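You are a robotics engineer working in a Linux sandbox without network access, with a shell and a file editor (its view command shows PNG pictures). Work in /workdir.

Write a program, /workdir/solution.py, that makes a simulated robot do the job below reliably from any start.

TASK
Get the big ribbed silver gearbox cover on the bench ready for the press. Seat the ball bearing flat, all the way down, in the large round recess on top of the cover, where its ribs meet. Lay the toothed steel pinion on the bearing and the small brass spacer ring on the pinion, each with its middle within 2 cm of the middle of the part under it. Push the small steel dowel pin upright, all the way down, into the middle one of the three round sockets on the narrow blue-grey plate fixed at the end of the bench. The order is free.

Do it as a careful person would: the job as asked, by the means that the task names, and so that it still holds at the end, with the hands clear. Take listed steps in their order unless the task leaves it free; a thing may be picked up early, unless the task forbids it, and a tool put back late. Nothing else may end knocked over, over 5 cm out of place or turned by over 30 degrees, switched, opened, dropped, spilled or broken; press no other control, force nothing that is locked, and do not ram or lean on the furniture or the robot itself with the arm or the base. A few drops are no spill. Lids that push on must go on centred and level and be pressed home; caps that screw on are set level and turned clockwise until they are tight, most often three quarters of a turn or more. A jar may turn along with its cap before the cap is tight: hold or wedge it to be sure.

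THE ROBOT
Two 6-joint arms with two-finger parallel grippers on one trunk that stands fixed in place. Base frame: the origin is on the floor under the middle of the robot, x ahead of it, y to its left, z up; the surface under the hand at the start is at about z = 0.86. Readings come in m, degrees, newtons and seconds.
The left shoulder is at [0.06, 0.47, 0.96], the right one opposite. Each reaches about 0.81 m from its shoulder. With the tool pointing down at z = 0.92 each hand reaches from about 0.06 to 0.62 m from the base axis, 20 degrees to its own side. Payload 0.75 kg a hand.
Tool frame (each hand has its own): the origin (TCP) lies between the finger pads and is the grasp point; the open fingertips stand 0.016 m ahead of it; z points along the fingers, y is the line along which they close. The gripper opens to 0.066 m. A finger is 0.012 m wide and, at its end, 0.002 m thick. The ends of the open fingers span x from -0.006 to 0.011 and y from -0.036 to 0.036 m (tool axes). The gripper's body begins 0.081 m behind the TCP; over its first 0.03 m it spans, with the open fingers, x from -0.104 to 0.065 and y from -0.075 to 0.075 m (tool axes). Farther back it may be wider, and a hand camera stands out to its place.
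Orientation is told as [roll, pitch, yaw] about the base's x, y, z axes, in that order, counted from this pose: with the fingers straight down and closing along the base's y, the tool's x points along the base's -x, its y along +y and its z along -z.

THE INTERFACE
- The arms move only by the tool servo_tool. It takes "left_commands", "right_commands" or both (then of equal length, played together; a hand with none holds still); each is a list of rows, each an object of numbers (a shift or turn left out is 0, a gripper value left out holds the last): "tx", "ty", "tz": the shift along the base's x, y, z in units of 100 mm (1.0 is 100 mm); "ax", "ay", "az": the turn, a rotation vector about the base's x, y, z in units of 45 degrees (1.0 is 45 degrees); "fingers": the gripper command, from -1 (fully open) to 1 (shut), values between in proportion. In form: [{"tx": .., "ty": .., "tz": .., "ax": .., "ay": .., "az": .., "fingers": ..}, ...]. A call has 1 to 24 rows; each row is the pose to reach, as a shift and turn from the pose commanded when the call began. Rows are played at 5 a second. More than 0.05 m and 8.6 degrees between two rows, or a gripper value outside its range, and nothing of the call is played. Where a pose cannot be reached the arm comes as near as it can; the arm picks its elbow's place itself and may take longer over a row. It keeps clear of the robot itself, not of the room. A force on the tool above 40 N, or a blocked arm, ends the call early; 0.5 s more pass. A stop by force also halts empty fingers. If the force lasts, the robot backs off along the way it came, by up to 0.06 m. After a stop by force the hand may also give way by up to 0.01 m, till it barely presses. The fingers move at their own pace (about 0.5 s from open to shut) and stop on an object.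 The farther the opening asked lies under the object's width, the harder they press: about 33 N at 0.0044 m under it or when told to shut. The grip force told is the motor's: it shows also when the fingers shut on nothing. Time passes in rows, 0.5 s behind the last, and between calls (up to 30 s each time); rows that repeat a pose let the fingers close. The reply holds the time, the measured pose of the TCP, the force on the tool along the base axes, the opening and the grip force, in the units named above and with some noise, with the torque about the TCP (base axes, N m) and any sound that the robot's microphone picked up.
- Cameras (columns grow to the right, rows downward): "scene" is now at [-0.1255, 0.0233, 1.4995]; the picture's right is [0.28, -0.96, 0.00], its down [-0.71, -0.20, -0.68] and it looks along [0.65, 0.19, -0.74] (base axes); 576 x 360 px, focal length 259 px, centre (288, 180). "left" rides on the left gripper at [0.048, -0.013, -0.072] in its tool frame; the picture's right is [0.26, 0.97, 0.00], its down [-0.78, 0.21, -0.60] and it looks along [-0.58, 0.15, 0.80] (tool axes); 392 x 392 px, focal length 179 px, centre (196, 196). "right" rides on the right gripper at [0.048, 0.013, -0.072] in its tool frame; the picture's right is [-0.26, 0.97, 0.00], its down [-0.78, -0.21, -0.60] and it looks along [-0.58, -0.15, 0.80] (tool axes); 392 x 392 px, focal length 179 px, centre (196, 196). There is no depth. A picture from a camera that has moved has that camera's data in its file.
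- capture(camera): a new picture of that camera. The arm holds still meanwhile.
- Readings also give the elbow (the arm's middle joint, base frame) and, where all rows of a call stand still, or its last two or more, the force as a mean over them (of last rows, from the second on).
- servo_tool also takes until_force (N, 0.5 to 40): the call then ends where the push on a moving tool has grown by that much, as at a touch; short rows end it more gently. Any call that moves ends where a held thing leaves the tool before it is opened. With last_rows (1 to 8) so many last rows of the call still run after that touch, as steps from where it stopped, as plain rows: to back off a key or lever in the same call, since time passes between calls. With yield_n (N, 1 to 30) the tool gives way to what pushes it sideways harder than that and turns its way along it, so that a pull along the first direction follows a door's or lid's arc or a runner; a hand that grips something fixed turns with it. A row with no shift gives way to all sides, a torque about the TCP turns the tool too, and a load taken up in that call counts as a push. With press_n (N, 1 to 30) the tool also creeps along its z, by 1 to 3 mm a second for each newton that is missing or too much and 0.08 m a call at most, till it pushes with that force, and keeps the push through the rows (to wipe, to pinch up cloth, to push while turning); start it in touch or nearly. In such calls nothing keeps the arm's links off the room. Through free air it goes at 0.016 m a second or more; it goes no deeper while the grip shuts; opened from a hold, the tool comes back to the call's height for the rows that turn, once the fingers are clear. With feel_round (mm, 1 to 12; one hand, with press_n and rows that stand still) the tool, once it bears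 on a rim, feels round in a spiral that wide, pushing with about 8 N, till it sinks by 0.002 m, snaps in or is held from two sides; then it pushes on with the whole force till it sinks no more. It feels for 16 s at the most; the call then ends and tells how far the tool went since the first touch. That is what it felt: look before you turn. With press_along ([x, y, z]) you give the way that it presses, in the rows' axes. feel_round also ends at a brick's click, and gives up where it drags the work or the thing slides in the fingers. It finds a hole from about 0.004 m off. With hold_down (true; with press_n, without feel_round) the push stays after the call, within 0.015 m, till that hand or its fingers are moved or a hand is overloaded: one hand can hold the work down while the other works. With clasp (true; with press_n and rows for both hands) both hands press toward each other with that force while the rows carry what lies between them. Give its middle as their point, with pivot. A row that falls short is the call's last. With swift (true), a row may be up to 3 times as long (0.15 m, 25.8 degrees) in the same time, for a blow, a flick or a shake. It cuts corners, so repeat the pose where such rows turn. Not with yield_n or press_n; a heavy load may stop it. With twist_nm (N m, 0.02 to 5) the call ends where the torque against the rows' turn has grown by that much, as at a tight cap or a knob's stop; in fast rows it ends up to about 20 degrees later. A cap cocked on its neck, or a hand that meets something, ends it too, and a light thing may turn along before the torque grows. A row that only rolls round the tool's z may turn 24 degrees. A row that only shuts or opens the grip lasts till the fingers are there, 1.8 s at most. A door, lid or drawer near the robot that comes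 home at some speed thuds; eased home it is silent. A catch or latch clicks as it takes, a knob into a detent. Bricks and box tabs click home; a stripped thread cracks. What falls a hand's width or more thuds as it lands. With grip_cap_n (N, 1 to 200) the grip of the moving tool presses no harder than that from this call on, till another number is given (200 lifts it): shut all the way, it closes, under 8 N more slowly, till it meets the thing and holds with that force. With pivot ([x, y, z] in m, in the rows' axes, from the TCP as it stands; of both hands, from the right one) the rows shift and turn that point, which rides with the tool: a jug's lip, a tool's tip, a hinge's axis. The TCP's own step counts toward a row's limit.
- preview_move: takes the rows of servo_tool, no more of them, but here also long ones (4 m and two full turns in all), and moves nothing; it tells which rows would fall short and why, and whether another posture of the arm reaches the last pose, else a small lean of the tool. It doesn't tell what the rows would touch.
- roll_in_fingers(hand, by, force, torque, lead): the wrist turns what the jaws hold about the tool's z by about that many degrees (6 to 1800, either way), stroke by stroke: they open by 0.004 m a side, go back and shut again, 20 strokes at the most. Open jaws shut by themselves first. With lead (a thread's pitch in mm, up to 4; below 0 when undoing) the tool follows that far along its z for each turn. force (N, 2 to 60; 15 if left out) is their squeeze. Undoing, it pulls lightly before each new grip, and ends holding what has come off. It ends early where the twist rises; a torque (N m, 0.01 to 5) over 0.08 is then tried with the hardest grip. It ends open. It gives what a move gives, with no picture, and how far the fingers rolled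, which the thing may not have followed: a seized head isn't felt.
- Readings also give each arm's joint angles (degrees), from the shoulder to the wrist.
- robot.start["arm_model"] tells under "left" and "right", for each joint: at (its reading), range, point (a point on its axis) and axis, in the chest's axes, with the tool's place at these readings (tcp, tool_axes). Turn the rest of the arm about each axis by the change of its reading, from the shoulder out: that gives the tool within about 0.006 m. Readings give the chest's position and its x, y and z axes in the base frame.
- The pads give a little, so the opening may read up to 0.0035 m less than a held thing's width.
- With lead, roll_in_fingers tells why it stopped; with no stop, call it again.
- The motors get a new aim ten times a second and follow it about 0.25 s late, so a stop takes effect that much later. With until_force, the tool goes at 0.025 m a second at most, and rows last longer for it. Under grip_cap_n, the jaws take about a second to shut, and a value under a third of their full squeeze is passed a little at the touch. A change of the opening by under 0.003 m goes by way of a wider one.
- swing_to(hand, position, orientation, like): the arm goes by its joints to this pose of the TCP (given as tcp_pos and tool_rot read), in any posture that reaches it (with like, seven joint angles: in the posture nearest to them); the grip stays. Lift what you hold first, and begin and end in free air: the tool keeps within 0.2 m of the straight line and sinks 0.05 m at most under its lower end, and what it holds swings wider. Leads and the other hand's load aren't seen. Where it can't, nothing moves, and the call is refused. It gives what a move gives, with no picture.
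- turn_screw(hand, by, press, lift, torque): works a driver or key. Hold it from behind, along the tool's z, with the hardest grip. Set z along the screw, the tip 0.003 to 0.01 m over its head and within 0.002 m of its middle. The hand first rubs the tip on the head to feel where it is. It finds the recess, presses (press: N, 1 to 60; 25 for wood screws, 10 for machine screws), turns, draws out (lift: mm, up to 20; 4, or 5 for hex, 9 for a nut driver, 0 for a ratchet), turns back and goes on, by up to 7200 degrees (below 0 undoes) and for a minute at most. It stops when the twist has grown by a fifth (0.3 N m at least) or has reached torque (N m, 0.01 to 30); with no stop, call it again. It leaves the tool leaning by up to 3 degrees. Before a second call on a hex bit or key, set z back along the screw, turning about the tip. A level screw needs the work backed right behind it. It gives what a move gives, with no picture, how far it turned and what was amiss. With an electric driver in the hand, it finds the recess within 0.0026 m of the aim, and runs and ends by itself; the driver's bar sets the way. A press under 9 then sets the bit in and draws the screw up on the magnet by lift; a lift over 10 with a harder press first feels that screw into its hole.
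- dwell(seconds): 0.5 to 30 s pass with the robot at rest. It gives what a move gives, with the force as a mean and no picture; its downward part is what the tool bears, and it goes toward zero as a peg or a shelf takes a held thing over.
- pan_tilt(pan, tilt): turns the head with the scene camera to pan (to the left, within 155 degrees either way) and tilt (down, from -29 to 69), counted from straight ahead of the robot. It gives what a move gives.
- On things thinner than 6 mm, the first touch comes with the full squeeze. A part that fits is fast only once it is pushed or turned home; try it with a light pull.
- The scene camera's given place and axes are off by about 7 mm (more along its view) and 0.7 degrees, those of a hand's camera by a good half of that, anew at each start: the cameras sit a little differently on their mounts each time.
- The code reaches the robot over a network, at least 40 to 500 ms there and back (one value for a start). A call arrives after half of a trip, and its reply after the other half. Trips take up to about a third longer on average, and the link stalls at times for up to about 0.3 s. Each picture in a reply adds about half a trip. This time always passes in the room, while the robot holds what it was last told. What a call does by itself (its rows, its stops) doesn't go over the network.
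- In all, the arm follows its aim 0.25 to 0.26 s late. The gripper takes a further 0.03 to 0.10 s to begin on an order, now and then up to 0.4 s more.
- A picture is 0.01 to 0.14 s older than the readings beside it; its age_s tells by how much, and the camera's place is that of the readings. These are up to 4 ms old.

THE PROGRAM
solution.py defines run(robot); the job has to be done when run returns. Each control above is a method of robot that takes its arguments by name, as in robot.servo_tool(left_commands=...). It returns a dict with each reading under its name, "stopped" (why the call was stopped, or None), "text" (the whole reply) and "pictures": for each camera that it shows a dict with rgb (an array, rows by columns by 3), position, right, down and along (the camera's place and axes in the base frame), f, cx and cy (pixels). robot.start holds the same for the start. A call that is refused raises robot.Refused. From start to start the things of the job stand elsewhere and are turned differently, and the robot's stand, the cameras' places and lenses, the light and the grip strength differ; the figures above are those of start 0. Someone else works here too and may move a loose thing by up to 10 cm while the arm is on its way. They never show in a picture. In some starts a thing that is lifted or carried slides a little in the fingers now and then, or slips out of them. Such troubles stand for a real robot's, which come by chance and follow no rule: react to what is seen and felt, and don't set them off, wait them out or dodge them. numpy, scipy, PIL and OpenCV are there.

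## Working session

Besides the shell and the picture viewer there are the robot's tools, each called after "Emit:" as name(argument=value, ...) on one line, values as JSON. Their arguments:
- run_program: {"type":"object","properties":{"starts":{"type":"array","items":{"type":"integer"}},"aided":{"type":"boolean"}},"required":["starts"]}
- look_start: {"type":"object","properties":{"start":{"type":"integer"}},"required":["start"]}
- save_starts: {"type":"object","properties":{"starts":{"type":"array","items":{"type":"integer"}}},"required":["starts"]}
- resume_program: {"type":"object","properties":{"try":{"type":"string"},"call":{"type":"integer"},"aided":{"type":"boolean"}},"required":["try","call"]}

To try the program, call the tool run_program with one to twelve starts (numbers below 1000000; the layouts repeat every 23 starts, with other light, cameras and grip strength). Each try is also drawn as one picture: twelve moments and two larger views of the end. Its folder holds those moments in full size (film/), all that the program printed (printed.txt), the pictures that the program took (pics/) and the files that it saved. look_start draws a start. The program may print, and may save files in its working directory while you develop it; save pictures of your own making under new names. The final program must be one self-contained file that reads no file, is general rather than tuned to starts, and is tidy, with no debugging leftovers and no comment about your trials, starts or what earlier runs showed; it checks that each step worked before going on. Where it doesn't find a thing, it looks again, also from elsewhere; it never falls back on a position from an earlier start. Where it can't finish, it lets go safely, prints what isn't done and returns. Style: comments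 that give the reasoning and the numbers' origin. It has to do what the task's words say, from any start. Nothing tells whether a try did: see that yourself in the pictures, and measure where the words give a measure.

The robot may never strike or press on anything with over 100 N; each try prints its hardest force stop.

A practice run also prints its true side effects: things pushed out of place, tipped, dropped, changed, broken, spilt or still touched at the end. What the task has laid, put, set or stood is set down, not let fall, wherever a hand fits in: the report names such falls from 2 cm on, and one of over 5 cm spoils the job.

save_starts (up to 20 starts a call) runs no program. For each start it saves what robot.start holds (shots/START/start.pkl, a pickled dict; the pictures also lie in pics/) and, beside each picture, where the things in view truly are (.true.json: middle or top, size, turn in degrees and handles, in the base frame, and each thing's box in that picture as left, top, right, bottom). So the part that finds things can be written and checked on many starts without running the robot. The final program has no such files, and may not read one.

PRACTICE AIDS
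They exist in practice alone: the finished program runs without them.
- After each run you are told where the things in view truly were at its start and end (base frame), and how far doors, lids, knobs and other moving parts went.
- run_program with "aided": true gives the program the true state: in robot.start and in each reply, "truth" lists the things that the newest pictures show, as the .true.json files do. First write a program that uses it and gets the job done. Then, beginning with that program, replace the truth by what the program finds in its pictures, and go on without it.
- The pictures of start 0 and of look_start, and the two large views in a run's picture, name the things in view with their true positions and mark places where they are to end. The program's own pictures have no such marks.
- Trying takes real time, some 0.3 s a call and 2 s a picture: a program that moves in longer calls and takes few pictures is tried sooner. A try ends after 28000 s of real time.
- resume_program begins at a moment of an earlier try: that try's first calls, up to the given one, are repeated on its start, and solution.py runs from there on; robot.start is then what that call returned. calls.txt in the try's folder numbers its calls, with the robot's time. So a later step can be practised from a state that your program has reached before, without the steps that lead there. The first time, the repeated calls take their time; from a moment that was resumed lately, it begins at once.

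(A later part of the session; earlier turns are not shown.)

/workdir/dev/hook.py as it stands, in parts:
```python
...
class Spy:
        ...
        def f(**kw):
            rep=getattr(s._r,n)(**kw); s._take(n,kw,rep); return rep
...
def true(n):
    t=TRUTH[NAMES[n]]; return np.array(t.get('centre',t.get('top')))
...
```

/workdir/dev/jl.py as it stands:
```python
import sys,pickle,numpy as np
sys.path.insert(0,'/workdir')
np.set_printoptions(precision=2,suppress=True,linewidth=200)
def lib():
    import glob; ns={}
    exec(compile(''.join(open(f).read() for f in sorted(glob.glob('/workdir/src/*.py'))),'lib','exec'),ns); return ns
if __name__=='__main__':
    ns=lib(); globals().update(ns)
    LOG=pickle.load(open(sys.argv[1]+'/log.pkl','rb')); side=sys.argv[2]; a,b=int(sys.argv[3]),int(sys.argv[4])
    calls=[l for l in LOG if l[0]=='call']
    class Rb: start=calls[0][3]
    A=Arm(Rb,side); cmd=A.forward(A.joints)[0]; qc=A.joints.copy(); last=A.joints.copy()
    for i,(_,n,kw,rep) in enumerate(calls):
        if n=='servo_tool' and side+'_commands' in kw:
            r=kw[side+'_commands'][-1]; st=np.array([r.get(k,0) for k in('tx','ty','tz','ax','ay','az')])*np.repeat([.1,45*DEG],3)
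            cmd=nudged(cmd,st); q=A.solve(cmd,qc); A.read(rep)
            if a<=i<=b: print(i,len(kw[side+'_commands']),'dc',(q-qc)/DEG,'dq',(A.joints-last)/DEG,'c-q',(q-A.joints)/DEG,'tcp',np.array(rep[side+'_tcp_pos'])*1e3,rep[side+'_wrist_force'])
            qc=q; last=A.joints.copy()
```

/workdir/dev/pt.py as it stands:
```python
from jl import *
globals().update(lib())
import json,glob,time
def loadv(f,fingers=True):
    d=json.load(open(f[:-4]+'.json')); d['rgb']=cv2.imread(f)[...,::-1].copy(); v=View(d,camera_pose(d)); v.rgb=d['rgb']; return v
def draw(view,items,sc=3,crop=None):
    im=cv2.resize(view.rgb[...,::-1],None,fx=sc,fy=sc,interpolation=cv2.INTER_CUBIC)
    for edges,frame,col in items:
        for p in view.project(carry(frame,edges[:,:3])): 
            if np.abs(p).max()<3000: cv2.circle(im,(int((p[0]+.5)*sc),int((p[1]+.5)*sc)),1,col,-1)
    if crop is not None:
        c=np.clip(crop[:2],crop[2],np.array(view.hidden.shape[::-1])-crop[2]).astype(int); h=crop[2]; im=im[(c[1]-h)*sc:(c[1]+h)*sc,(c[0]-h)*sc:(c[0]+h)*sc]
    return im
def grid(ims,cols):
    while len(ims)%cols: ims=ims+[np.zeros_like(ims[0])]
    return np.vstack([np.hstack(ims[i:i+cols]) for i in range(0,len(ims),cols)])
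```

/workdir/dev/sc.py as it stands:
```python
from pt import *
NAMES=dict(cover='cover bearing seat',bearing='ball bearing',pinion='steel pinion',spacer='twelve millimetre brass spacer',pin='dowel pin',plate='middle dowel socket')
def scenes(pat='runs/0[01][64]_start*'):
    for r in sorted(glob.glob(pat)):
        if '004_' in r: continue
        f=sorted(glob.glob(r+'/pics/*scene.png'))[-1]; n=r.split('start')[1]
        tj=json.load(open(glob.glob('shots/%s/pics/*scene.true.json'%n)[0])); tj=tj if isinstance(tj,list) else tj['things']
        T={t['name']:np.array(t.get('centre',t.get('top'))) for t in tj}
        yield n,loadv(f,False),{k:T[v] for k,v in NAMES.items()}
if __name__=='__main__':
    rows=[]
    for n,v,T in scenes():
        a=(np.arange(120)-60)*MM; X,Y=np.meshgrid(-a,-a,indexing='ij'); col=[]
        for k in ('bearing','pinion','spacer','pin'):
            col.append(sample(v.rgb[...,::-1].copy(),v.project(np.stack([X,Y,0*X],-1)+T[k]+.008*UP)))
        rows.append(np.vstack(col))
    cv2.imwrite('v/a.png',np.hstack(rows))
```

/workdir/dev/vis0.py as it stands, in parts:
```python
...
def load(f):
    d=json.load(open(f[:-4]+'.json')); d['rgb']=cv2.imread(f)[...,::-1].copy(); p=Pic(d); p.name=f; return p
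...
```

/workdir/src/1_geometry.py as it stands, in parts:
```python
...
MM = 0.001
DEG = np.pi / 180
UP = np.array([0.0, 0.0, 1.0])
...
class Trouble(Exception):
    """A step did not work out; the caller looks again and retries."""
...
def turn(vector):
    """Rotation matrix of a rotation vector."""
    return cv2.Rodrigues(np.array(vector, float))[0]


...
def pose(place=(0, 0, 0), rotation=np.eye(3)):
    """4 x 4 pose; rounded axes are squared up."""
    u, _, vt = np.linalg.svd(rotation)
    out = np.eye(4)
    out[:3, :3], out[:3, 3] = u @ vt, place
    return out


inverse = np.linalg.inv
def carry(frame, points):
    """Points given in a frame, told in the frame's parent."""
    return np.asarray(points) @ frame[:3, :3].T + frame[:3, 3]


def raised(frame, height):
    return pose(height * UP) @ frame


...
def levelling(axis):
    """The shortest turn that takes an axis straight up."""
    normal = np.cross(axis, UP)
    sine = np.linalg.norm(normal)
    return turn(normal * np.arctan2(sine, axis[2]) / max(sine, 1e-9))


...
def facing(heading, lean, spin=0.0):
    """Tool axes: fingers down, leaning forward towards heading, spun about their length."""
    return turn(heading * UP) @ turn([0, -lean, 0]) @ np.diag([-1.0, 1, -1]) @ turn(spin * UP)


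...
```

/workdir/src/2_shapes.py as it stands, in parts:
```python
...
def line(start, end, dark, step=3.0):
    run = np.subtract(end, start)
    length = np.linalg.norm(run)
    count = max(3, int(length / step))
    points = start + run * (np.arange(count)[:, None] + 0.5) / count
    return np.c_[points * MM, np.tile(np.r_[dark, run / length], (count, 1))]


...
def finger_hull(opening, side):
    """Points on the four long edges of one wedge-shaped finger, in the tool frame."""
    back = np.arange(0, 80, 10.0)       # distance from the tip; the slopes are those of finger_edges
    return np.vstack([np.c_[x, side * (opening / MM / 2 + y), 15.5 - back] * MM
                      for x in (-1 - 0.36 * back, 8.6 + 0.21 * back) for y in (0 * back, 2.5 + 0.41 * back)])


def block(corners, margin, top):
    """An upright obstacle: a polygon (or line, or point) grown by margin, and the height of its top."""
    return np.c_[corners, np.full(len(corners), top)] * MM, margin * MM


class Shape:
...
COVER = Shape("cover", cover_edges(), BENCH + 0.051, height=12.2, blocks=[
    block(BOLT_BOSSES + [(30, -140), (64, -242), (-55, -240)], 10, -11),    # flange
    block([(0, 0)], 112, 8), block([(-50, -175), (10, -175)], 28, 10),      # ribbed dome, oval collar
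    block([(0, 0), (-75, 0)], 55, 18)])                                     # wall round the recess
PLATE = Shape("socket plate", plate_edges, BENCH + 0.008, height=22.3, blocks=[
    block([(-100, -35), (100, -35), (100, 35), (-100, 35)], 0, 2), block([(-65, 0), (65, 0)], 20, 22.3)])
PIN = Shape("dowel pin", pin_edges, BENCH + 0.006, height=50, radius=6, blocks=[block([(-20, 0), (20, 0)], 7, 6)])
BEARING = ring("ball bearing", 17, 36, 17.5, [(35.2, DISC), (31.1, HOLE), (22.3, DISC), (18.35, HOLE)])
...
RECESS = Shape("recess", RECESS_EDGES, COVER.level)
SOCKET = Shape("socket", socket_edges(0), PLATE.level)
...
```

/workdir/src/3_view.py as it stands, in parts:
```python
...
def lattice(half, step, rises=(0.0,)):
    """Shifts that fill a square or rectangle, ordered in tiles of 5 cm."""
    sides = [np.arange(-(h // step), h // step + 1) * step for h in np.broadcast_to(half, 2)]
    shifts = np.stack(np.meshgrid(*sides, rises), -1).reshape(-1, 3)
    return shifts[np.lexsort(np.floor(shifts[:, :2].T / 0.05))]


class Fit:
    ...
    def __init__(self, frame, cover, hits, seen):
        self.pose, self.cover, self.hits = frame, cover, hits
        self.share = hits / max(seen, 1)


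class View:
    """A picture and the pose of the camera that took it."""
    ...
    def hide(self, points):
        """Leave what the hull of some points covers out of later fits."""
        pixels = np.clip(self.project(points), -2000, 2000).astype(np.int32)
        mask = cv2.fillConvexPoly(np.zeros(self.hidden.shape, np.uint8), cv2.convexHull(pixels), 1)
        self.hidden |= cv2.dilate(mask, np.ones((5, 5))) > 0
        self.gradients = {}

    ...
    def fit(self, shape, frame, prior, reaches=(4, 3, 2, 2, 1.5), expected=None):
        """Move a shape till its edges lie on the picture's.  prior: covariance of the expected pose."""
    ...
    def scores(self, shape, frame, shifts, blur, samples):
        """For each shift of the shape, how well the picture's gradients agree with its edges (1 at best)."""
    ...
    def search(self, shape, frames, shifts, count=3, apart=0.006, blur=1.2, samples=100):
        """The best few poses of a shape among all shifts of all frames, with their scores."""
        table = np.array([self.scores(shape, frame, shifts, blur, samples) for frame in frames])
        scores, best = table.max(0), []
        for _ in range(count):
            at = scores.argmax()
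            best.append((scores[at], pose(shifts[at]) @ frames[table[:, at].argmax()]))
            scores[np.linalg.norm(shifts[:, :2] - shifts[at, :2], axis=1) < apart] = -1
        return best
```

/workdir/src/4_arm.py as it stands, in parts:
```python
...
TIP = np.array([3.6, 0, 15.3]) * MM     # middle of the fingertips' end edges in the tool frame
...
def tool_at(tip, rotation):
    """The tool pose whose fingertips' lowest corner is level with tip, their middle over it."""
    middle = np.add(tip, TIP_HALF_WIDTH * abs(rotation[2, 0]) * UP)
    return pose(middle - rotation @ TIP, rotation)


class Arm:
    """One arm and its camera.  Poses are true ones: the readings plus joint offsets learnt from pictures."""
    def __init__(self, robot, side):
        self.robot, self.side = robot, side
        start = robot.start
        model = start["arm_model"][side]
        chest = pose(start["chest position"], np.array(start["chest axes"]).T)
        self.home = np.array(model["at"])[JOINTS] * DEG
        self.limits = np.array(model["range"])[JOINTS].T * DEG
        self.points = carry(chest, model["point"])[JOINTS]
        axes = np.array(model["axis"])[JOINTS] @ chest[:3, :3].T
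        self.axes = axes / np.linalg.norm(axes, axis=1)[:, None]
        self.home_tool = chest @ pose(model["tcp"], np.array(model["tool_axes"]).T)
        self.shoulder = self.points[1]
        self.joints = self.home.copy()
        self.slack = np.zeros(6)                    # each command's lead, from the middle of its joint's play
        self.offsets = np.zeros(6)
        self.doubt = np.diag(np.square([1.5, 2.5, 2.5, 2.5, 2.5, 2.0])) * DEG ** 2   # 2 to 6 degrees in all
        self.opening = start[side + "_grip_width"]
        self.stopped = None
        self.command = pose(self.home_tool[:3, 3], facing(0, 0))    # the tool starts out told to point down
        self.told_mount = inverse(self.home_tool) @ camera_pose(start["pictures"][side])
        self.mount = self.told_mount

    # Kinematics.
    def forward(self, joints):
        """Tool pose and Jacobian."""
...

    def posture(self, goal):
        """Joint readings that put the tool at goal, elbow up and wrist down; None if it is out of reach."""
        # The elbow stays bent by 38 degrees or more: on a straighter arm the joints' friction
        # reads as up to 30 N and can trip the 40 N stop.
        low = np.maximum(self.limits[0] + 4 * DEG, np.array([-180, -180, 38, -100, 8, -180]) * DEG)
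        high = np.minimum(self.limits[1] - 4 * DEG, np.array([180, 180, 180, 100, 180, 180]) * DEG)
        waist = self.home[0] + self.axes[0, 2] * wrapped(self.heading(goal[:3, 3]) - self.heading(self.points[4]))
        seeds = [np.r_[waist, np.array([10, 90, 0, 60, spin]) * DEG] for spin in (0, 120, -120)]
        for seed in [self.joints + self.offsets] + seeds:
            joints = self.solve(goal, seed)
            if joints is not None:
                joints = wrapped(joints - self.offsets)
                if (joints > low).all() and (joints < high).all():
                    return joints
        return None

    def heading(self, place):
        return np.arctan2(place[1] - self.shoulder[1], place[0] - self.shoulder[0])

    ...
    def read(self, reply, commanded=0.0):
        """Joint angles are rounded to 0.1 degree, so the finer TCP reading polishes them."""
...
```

View /workdir/v/a.png

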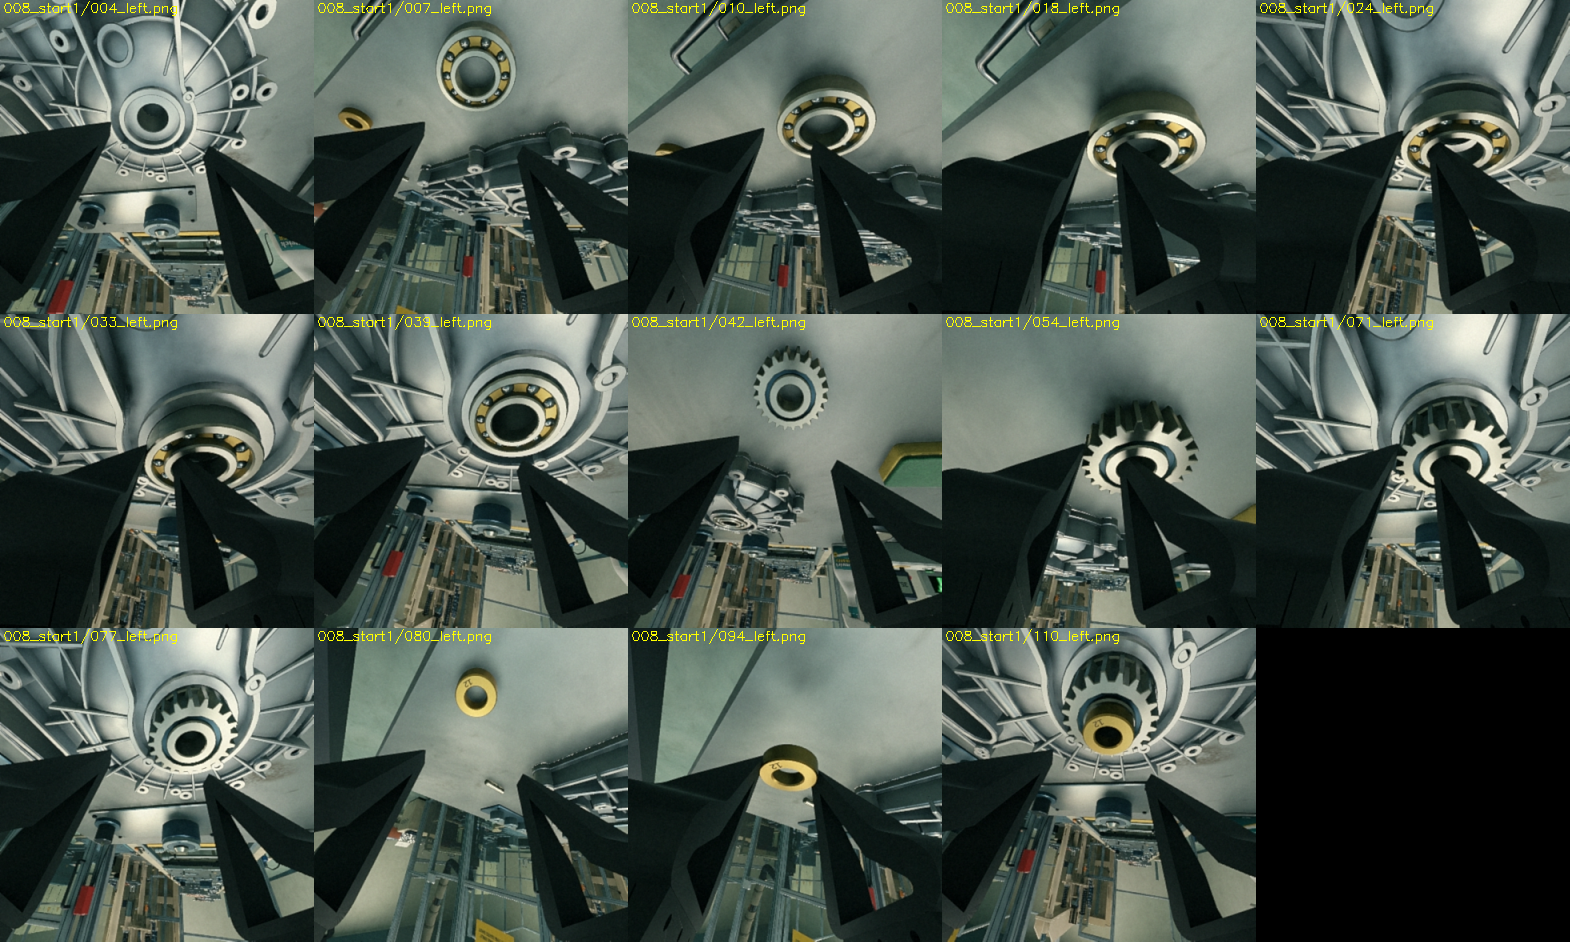

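```bash
cd /workdir && python3 - <<'E'
import json,glob,numpy as np
for n in range(23):
    tj=json.load(open(glob.glob('shots/%s/pics/*scene.true.json'%n)[0])); tj=tj if isinstance(tj,list) else tj['things']
    T={t['name']:t for t in tj}
    o=str(n).rjust(2)
    for k in ('cover bearing seat','ball bearing','steel pinion','twelve millimetre brass spacer','dowel pin','middle dowel socket'):
        t=T.get(k); 
        o+=' | '+(('%.3f %.3f'%tuple(t.get('centre',t.get('top'))[:2]))+' %s'%t.get('turn',t.get('yaw','')) if t else '-')
    print(o)
print(json.dumps(T['dowel pin'])); print([k for k in T])
E
```

```text
 0 | 0.570 0.220 -44.0 | 0.365 0.076 -93.0 | 0.340 0.350 103.0 | 0.277 -0.049 42.0 | 0.445 -0.060 -90.0 | 0.630 -0.150 -90.0
 1 | 0.570 0.220 -44.0 | 0.322 0.220 26.0 | 0.338 0.368 29.0 | 0.299 0.039 -108.0 | 0.445 -0.060 -90.0 | 0.630 -0.150 -90.0
 2 | 0.570 0.220 -44.0 | 0.353 0.206 -180.0 | 0.327 0.375 -58.0 | 0.362 0.034 144.0 | 0.445 -0.060 -90.0 | 0.630 -0.150 -90.0
 3 | 0.570 0.270 -44.0 | 0.327 0.259 85.0 | 0.349 0.402 -180.0 | 0.359 0.133 136.0 | 0.445 -0.010 -90.0 | 0.630 -0.100 -90.0
 4 | 0.570 0.220 -44.0 | 0.338 0.128 -37.0 | 0.328 0.323 11.0 | 0.368 0.006 -16.0 | 0.445 -0.060 -90.0 | 0.630 -0.150 -90.0
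 5 | 0.570 0.220 -44.0 | 0.280 0.171 82.0 | 0.322 0.277 -49.0 | 0.318 -0.048 48.0 | 0.445 -0.060 -90.0 | 0.630 -0.150 -90.0
 6 | 0.570 0.220 -44.0 | 0.316 0.148 57.0 | 0.356 0.362 -79.0 | 0.273 0.020 -17.0 | 0.445 -0.060 -90.0 | 0.630 -0.150 -90.0
 7 | 0.520 0.170 -44.0 | 0.291 0.130 -8.0 | 0.274 0.264 34.0 | 0.246 -0.074 150.0 | 0.395 -0.110 -90.0 | 0.580 -0.200 -90.0
 8 | 0.570 0.220 -44.0 | 0.299 0.178 143.0 | 0.347 0.410 114.0 | 0.375 0.004 -122.0 | 0.445 -0.060 -90.0 | 0.630 -0.150 -90.0
 9 | 0.570 0.220 -44.0 | 0.281 0.204 -1.0 | 0.313 0.389 14.0 | 0.352 -0.087 -42.0 | 0.445 -0.060 -90.0 | 0.630 -0.150 -90.0
10 | 0.570 0.220 -44.0 | 0.316 0.198 -166.0 | 0.367 0.335 -177.0 | 0.305 -0.027 -22.0 | 0.445 -0.060 -90.0 | 0.630 -0.150 -90.0
11 | 0.570 0.220 -44.0 | 0.363 0.160 -86.0 | 0.333 0.374 71.0 | 0.271 0.057 18.0 | 0.445 -0.060 -90.0 | 0.630 -0.150 -90.0
12 | 0.570 0.220 -44.0 | 0.308 0.162 56.0 | 0.318 0.404 -134.0 | 0.321 0.066 10.0 | 0.445 -0.060 -90.0 | 0.630 -0.150 -90.0
13 | 0.520 0.170 -44.0 | 0.306 0.073 153.0 | 0.271 0.233 123.0 | 0.215 0.087 90.0 | 0.395 -0.110 -90.0 | 0.580 -0.200 -90.0
14 | 0.570 0.220 -44.0 | 0.316 0.212 164.0 | 0.345 0.326 -91.0 | 0.283 0.068 163.0 | 0.445 -0.060 -90.0 | 0.630 -0.150 -90.0
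15 | 0.570 0.220 -44.0 | 0.336 0.080 111.0 | 0.318 0.411 57.0 | 0.341 -0.034 -150.0 | 0.445 -0.060 -90.0 | 0.630 -0.150 -90.0
16 | 0.570 0.220 -44.0 | 0.285 0.165 -109.0 | 0.302 0.327 58.0 | 0.307 -0.111 113.0 | 0.445 -0.060 -90.0 | 0.630 -0.150 -90.0
17 | 0.570 0.220 -44.0 | 0.338 0.168 85.0 | 0.331 0.413 -72.0 | 0.297 -0.072 -28.0 | 0.445 -0.060 -90.0 | 0.630 -0.150 -90.0
18 | 0.570 0.220 -44.0 | 0.300 0.120 179.0 | 0.327 0.336 -123.0 | 0.358 -0.001 -23.0 | 0.445 -0.060 -90.0 | 0.630 -0.150 -90.0
19 | 0.520 0.220 -44.0 | 0.233 0.110 160.0 | 0.279 0.347 125.0 | 0.281 -0.090 21.0 | 0.395 -0.060 -90.0 | 0.580 -0.150 -90.0
20 | 0.570 0.220 -44.0 | 0.335 0.173 10.0 | 0.356 0.293 119.0 | 0.315 -0.006 96.0 | 0.445 -0.060 -90.0 | 0.630 -0.150 -90.0
21 | 0.570 0.220 -44.0 | 0.355 0.200 64.0 | 0.301 0.310 160.0 | 0.315 0.082 105.0 | 0.445 -0.060 -90.0 | 0.630 -0.150 -90.0
22 | 0.520 0.220 -44.0 | 0.309 0.205 -169.0 | 0.290 0.337 141.0 | 0.237 0.038 -64.0 | 0.395 -0.060 -90.0 | 0.580 -0.150 -90.0
{"name": "dowel pin", "centre": [0.395, -0.06, 0.866], "size": [0.012, 0.012, 0.05], "yaw": -90.0, "tilt": 90, "foot_top_z": [0.86, 0.872], "box": [329, 196, 332, 208]}
['ball bearing', 'cover bearing seat', 'steel pinion', 'twelve millimetre brass spacer', 'dowel pin', 'middle dowel socket', 'gearbox cover', 'sponge', 'upper bench drawer']
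```

```bash
cd /workdir && cat > dev/rc.py <<'E'
from pt import *
class Rb: start=pickle.load(open('shots/0/start.pkl','rb'))
L=Arm(Rb,'left'); R=Arm(Rb,'right')
print('limits',L.limits/DEG, 'wrist in tool',carry(inverse(L.home_tool),L.points[4]), L.points)
def leans(A,tip,az=None,spin=0):
    ok=[l for l in range(-20,70,2) if A.posture(tool_at(tip,facing(A.heading(tip) if az is None else az,l*DEG,spin))) is not None]
    return (ok[0],ok[-1]) if ok else None
for r in (.2,.25,.3,.4,.5,.55,.58,.6,.63,.66,.7,.74):
    print(r,[leans(L,np.array([.06+r*.8,.47-r*.6,z])) for z in (.865,.925,.96,1.0,1.03)])
t=time.time(); L.posture(pose([1,0,1],facing(0,0))); print(time.time()-t); t=time.time(); L.posture(pose([.4,0.2,1],facing(0,0))); print(time.time()-t)
for a,b in (((.34,.4,.95),(.57,.2,.95)),((.3,-.1,.97),(.57,.2,.97)),((.25,.2,.95),(.57,.2,.95))):
    q=[L.posture(tool_at(p,facing(L.heading(p),25*DEG))) for p in (a,b)]
    print([round(1e3*carry(L.forward(x)[0],TIP)[2]) for x in np.linspace(*q,7)])
print('pin lean ranges by azimuth')
for p in ((.43,-.06),(.38,-.11),(.43,-.01),(.35,0.05),(.5,-.13),(.33,-.2),(.43,-.16)):
    print(p,[(az,leans(R,np.r_[p,.861],az*DEG)) for az in (-45,-20,0,20,45,70,90,120)])
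E
python3 dev/rc.py
```

```text
limits [[-175. -104.    2. -175. -105. -175.]
 [ 175.   70.  178.  175.  126.  175.]] wrist in tool [-0.  -0.  -0.2] [[0.06 0.47 0.91]
 [0.06 0.47 0.96]
 [0.1  0.42 1.26]
 [0.23 0.27 1.28]
 [0.3  0.19 1.3 ]
 [0.3  0.2  1.19]]
0.2 [(-20, 42), (-20, 56), (-20, 66), (-20, 68), (-20, 68)]
0.25 [(-20, 36), (-20, 52), (-20, 60), (-20, 68), (-20, 68)]
0.3 [(-20, 34), (-20, 46), (-20, 54), (-20, 60), (-20, 66)]
0.4 [(-20, 36), (-20, 44), (-20, 48), (-20, 54), (-20, 58)]
0.5 [(-20, 40), (-16, 46), (-12, 50), (-6, 54), (-2, 58)]
0.55 [(-6, 42), (-2, 48), (2, 52), (6, 56), (10, 60)]
0.58 [(2, 44), (6, 50), (10, 54), (14, 58), (18, 60)]
0.6 [(8, 46), (12, 52), (16, 54), (20, 58), (24, 62)]
0.63 [(16, 48), (20, 54), (22, 56), (26, 60), (30, 64)]
0.66 [(24, 50), (28, 56), (30, 58), (34, 62), (38, 64)]
0.7 [(34, 54), (38, 58), (42, 62), (44, 66), (48, 68)]
0.74 [(48, 60), (50, 64), (54, 66), (56, 68), (60, 68)]
0.041205644607543945
0.001020193099975586
[952, 970, 981, 985, 981, 970, 952]
[972, 973, 973, 973, 973, 973, 972]
[952, 965, 972, 975, 972, 964, 952]
pin lean ranges by azimuth
(0.43, -0.06) [(-45, (-20, 56)), (-20, (-16, 68)), (0, (-8, 68)), (20, (-6, 58)), (45, (-4, 42)), (70, (-6, 54)), (90, (-8, 68)), (120, (-18, 68))]
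(0.38, -0.11) [(-45, (-20, 68)), (-20, (-20, 68)), (0, (-20, 68)), (20, (-20, 54)), (45, (-20, 38)), (70, (-20, 50)), (90, (-20, 68)), (120, (-20, 68))]
(0.43, -0.01) [(-45, None), (-20, (12, 68)), (0, (8, 68)), (20, (6, 62)), (45, (6, 46)), (70, (6, 54)), (90, (6, 68)), (120, (12, 68))]
(0.35, 0.05) [(-45, (-20, -20)), (-20, None), (0, (12, 68)), (20, (8, 68)), (45, (6, 54)), (70, (6, 52)), (90, (8, 60)), (120, (12, 68))]
(0.5, -0.13) [(-45, (-20, 68)), (-20, (-8, 68)), (0, (-6, 66)), (20, (-4, 52)), (45, (-4, 46)), (70, (-4, 60)), (90, (-8, 68)), (120, (-20, 68))]
(0.33, -0.2) [(-45, (-20, 68)), (-20, (-20, 68)), (0, (-20, 68)), (20, (-20, 48)), (45, (-20, 34)), (70, (-20, 48)), (90, (-20, 68)), (120, (-20, 68))]
(0.43, -0.16) [(-45, (-20, 68)), (-20, (-20, 68)), (0, (-20, 66)), (20, (-20, 48)), (45, (-20, 40)), (70, (-20, 54)), (90, (-20, 68)), (120, (-20, 68))]
```

```bash
cd /workdir && python3 - <<'E'
import re
s=open('src/2_shapes.py').read()
s=s.replace("for y in (0 * back, 2.5 + 0.41 * back)])","for y in (0.1 * back, 2.5 + 0.41 * back)])")
s=s.replace("blocks=[block([(-20, 0), (20, 0)], 7, 6)])","blocks=[block([(-22, 0), (22, 0)], 6, 6)])")
open('src/2_shapes.py','w').write(s)
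E
cat > dev/sv2.py <<'E'
from sc import *
def streak(neg):
    e=[line((-22,s*y,3),(22,s*y,3),(0,s*k,0),4) for s in(1,-1) for y,k in((3,1),(8.5,-1))]
    if neg: e+=[line((t*33,s*y,3),(t*45,s*y,3),(0,-s*k,0),4) for s in(1,-1) for y,k in((3,1),(8.5,-1)) for t in (1,-1)]
    return Shape('s',np.vstack(e),PIN.level)
for n,v,T in scenes():
    out=n.rjust(2); t0=time.time()
    for k,sh,key in (('cover',COVER,RECESS),('plate',PLATE,SOCKET)):
        b=v.search(key,[pose([.45,.15,sh.level])],lattice((.3,.5),2*MM),count=12,apart=.02,blur=.6,samples=60)
        d=[np.linalg.norm(f[:2,3]-T[k][:2]) for s,f in b]; i=next((i for i in range(12) if d[i]<.025),None)
        r=[v.search(sh,[f@pose(rotation=turn(y*DEG*UP)) for y in range(0,360 if sh is COVER else 180,2)],lattice(.0041,2*MM),count=1,blur=.6,samples=150)[0] for s,f in b]
        j=int(np.argmax([x[0] for x in r])); f=r[j][1]
        out+=' | %s rank %s pick %d %.2f/%.2f yaw %.0f err %s'%(k,i,j,r[j][0],sorted(x[0] for x in r)[-2],np.arctan2(f[1,0],f[0,0])/DEG,np.round((f[:2,3]-T[k][:2])*1e3))
        if sh is COVER: v.hide(np.vstack([carry(f,c) for c,m in sh.blocks]))
    out+=' t%.1f'%(time.time()-t0)
    for neg in (0,1):
        sh=streak(neg); fr=[pose([.45,.15,sh.level],turn(y*DEG*UP)) for y in range(0,180,15)]
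        b=v.search(sh,fr,lattice((.3,.5),2*MM),count=8,apart=.03,blur=.6,samples=100)
        d=[np.linalg.norm(f[:2,3]-T['pin'][:2]) for s,f in b]; i=next((i for i in range(8) if d[i]<.025),None)
        out+=' | pin %s %.2f/%.2f'%(i,b[i][0] if i is not None else 0,b[1 if i==0 else 0][0])
    print(out)
E
python3 dev/sv2.py
```

```text
 1 | cover rank 0 pick 0 0.56/0.16 yaw 0 err [-12.   0.] | plate rank 1 pick 1 0.85/0.57 yaw 0 err [-8.  6.] t2.8 | pin 0 0.79/0.62 | pin 0 0.53/0.46
 3 | cover rank 0 pick 0 0.56/0.16 yaw 0 err [-6.  6.] | plate rank 0 pick 0 0.85/0.57 yaw 0 err [-10.   8.] t2.6 | pin 0 0.72/0.49 | pin 0 0.49/0.36
10 | cover rank 0 pick 0 0.51/0.18 yaw 0 err [12. -8.] | plate rank 0 pick 0 0.82/0.57 yaw 0 err [10. -8.] t2.7 | pin 0 0.64/0.49 | pin 0 0.43/0.34
11 | cover rank 0 pick 0 0.54/0.16 yaw 0 err [-10.   0.] | plate rank 1 pick 1 0.82/0.58 yaw 0 err [-6. -2.] t2.8 | pin 0 0.63/0.52 | pin 0 0.42/0.33
12 | cover rank 0 pick 0 0.64/0.16 yaw 0 err [-6. -2.] | plate rank 1 pick 1 0.85/0.58 yaw 0 err [-8.  0.] t2.8 | pin 0 0.83/0.60 | pin 0 0.55/0.38
13 | cover rank 0 pick 0 0.55/0.15 yaw 0 err [-14.  -2.] | plate rank 1 pick 1 0.81/0.52 yaw 0 err [-22.   8.] t2.8 | pin 0 0.75/0.48 | pin 0 0.49/0.34
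14 | cover rank 0 pick 0 0.52/0.15 yaw 0 err [-10.   6.] | plate rank 1 pick 1 0.83/0.54 yaw 0 err [-12.  14.] t3.0 | pin 0 0.70/0.61 | pin 0 0.48/0.44
15 | cover rank 0 pick 0 0.57/0.18 yaw 0 err [0. 0.] | plate rank 1 pick 1 0.83/0.59 yaw 0 err [ 0. -4.] t2.6 | pin 0 0.76/0.54 | pin 0 0.50/0.37
 4 | cover rank 0 pick 0 0.51/0.16 yaw 0 err [-14.   4.] | plate rank 1 pick 1 0.82/0.53 yaw 0 err [-14.  12.] t3.1 | pin 0 0.67/0.51 | pin 0 0.45/0.32
 5 | cover rank 0 pick 0 0.51/0.15 yaw 0 err [0. 6.] | plate rank 1 pick 1 0.81/0.56 yaw 0 err [-4.  4.] t2.9 | pin 0 0.65/0.44 | pin 0 0.44/0.26
 6 | cover rank 0 pick 0 0.55/0.17 yaw 0 err [-8.  4.] | plate rank 1 pick 1 0.82/0.58 yaw 0 err [-6.  4.] t3.0 | pin 0 0.72/0.48 | pin 0 0.48/0.34
 7 | cover rank 0 pick 0 0.54/0.16 yaw 0 err [6. 6.] | plate rank 1 pick 1 0.77/0.52 yaw 0 err [ 0. 10.] t2.8 | pin 0 0.66/0.40 | pin 0 0.45/0.26
 8 | cover rank 0 pick 0 0.48/0.14 yaw 0 err [20.  4.] | plate rank 1 pick 1 0.76/0.58 yaw 0 err [24. -2.] t3.0 | pin 0 0.61/0.45 | pin 0 0.40/0.30
 9 | cover rank 0 pick 0 0.40/0.17 yaw 0 err [18.  8.] | plate rank 0 pick 0 0.77/0.57 yaw 0 err [18.  0.] t3.1 | pin 0 0.79/0.54 | pin 0 0.54/0.34
```

```bash
cd /workdir && python3 - <<'E'
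s=open('src/3_view.py').read()
s=s.replace('''        self.share = hits / max(seen, 1)
''','''        self.share = hits / max(seen, 1)
        # On the part itself 75 % or more of the samples agree, on anything else under half.
        self.good = self.share > 0.6 and hits > 25
''')
s=s.replace('''            scores[np.linalg.norm(shifts[:, :2] - shifts[at, :2], axis=1) < apart] = -1
        return best
''','''            scores[np.linalg.norm(shifts[:, :2] - shifts[at, :2], axis=1) < apart] = -1
        return best

    def best_fit(self, shape, frames, shifts, prior, level=None):
        """Search, and fit the best candidates; with level, the shape is expected at that height."""
        reaches = (5, 3, 2, 2, 1.5) if shape.radius else (8, 6, 4, 3, 2, 2, 1.5)    # big things start farther off
        fits = []
        for _, frame in self.search(shape, frames, shifts):
            expected = frame if level is None else raised(frame, level - frame[2, 3])
            fits.append(self.fit(shape, frame, prior, reaches, expected))
        return max(fits, key=lambda fit: fit.hits * fit.share)
''')
open('src/3_view.py','w').write(s)

s=open('src/4_arm.py').read()
s=s.replace('''        self.stopped = None
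        self.command''','''        self.stopped = None
        self.load, self.held = None, None           # the part in the fingers, and its pose in the tool frame
        self.outward = 1 if side == "left" else -1
        self.rest = pose([0.3, 0.1 + 0.5 * self.outward, 1.1], facing(0, 0))    # clear of the head's view
        self.command''')
s=s.replace('''    def posture(self, goal):
        """Joint readings that put the tool at goal, elbow up and wrist down; None if it is out of reach."""''','''    def posture(self, goal, spare=0.0):
        """Joint readings for a tool pose, elbow up, wrist down and spare short of every limit; else None."""
        wrist = carry(goal @ inverse(self.home_tool), self.points[4])
        if np.linalg.norm(wrist - self.shoulder) > 0.62:    # upper arm and forearm together
            return None''')
s=s.replace("if (joints > low).all() and (joints < high).all():","if (joints > low + spare).all() and (joints < high - spare).all():")
s=s.replace('''    def heading(self, place):''','''    def leaning(self, goal):
        """goal, leant about the fingertips by as little as brings it within reach."""
        tip = carry(goal, TIP)
        across = turn(self.heading(tip) * UP)[:, 1]
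        for angle in sorted(range(-48, 49, 4), key=abs):
            frame = pose(tip, turn(angle * DEG * across) @ goal[:3, :3]) @ pose(-TIP)
            if self.posture(frame, DEG) is not None:
                return frame
        raise Trouble(f"the {self.side} arm does not reach {np.round(tip, 2)}")

    def holding(self, place, rotation):
        """The tool pose, turned about as given, that holds the load level with its origin at place."""
        rotation = levelling(rotation @ self.held[:3, 2]) @ rotation
        return pose(place - rotation @ self.held[:3, 3], rotation)

    def heading(self, place):''')
open('src/4_arm.py','w').write(s)
E
grep -n "pin_edges\|PIN" src/*.py
```

```text
src/2_shapes.py:76:def pin_edges(eye):
src/2_shapes.py:117:        return carry(frame, points[:, [2, 0, 1]] - [self.height / 2, 0, 0] if self is PIN else points)
src/2_shapes.py:133:PIN = Shape("dowel pin", pin_edges, BENCH + 0.006, height=50, radius=6, blocks=[block([(-22, 0), (22, 0)], 6, 6)])
src/2_shapes.py:135:PINION = ring("pinion", 22, 36, 12.5, [(24.4, HOLE), (19.75, DISC), (13.15, HOLE)])
src/2_shapes.py:143:                                    for side in (1, -1) for y, dark in ((3, 1), (8.5, -1))]), PIN.level)
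```

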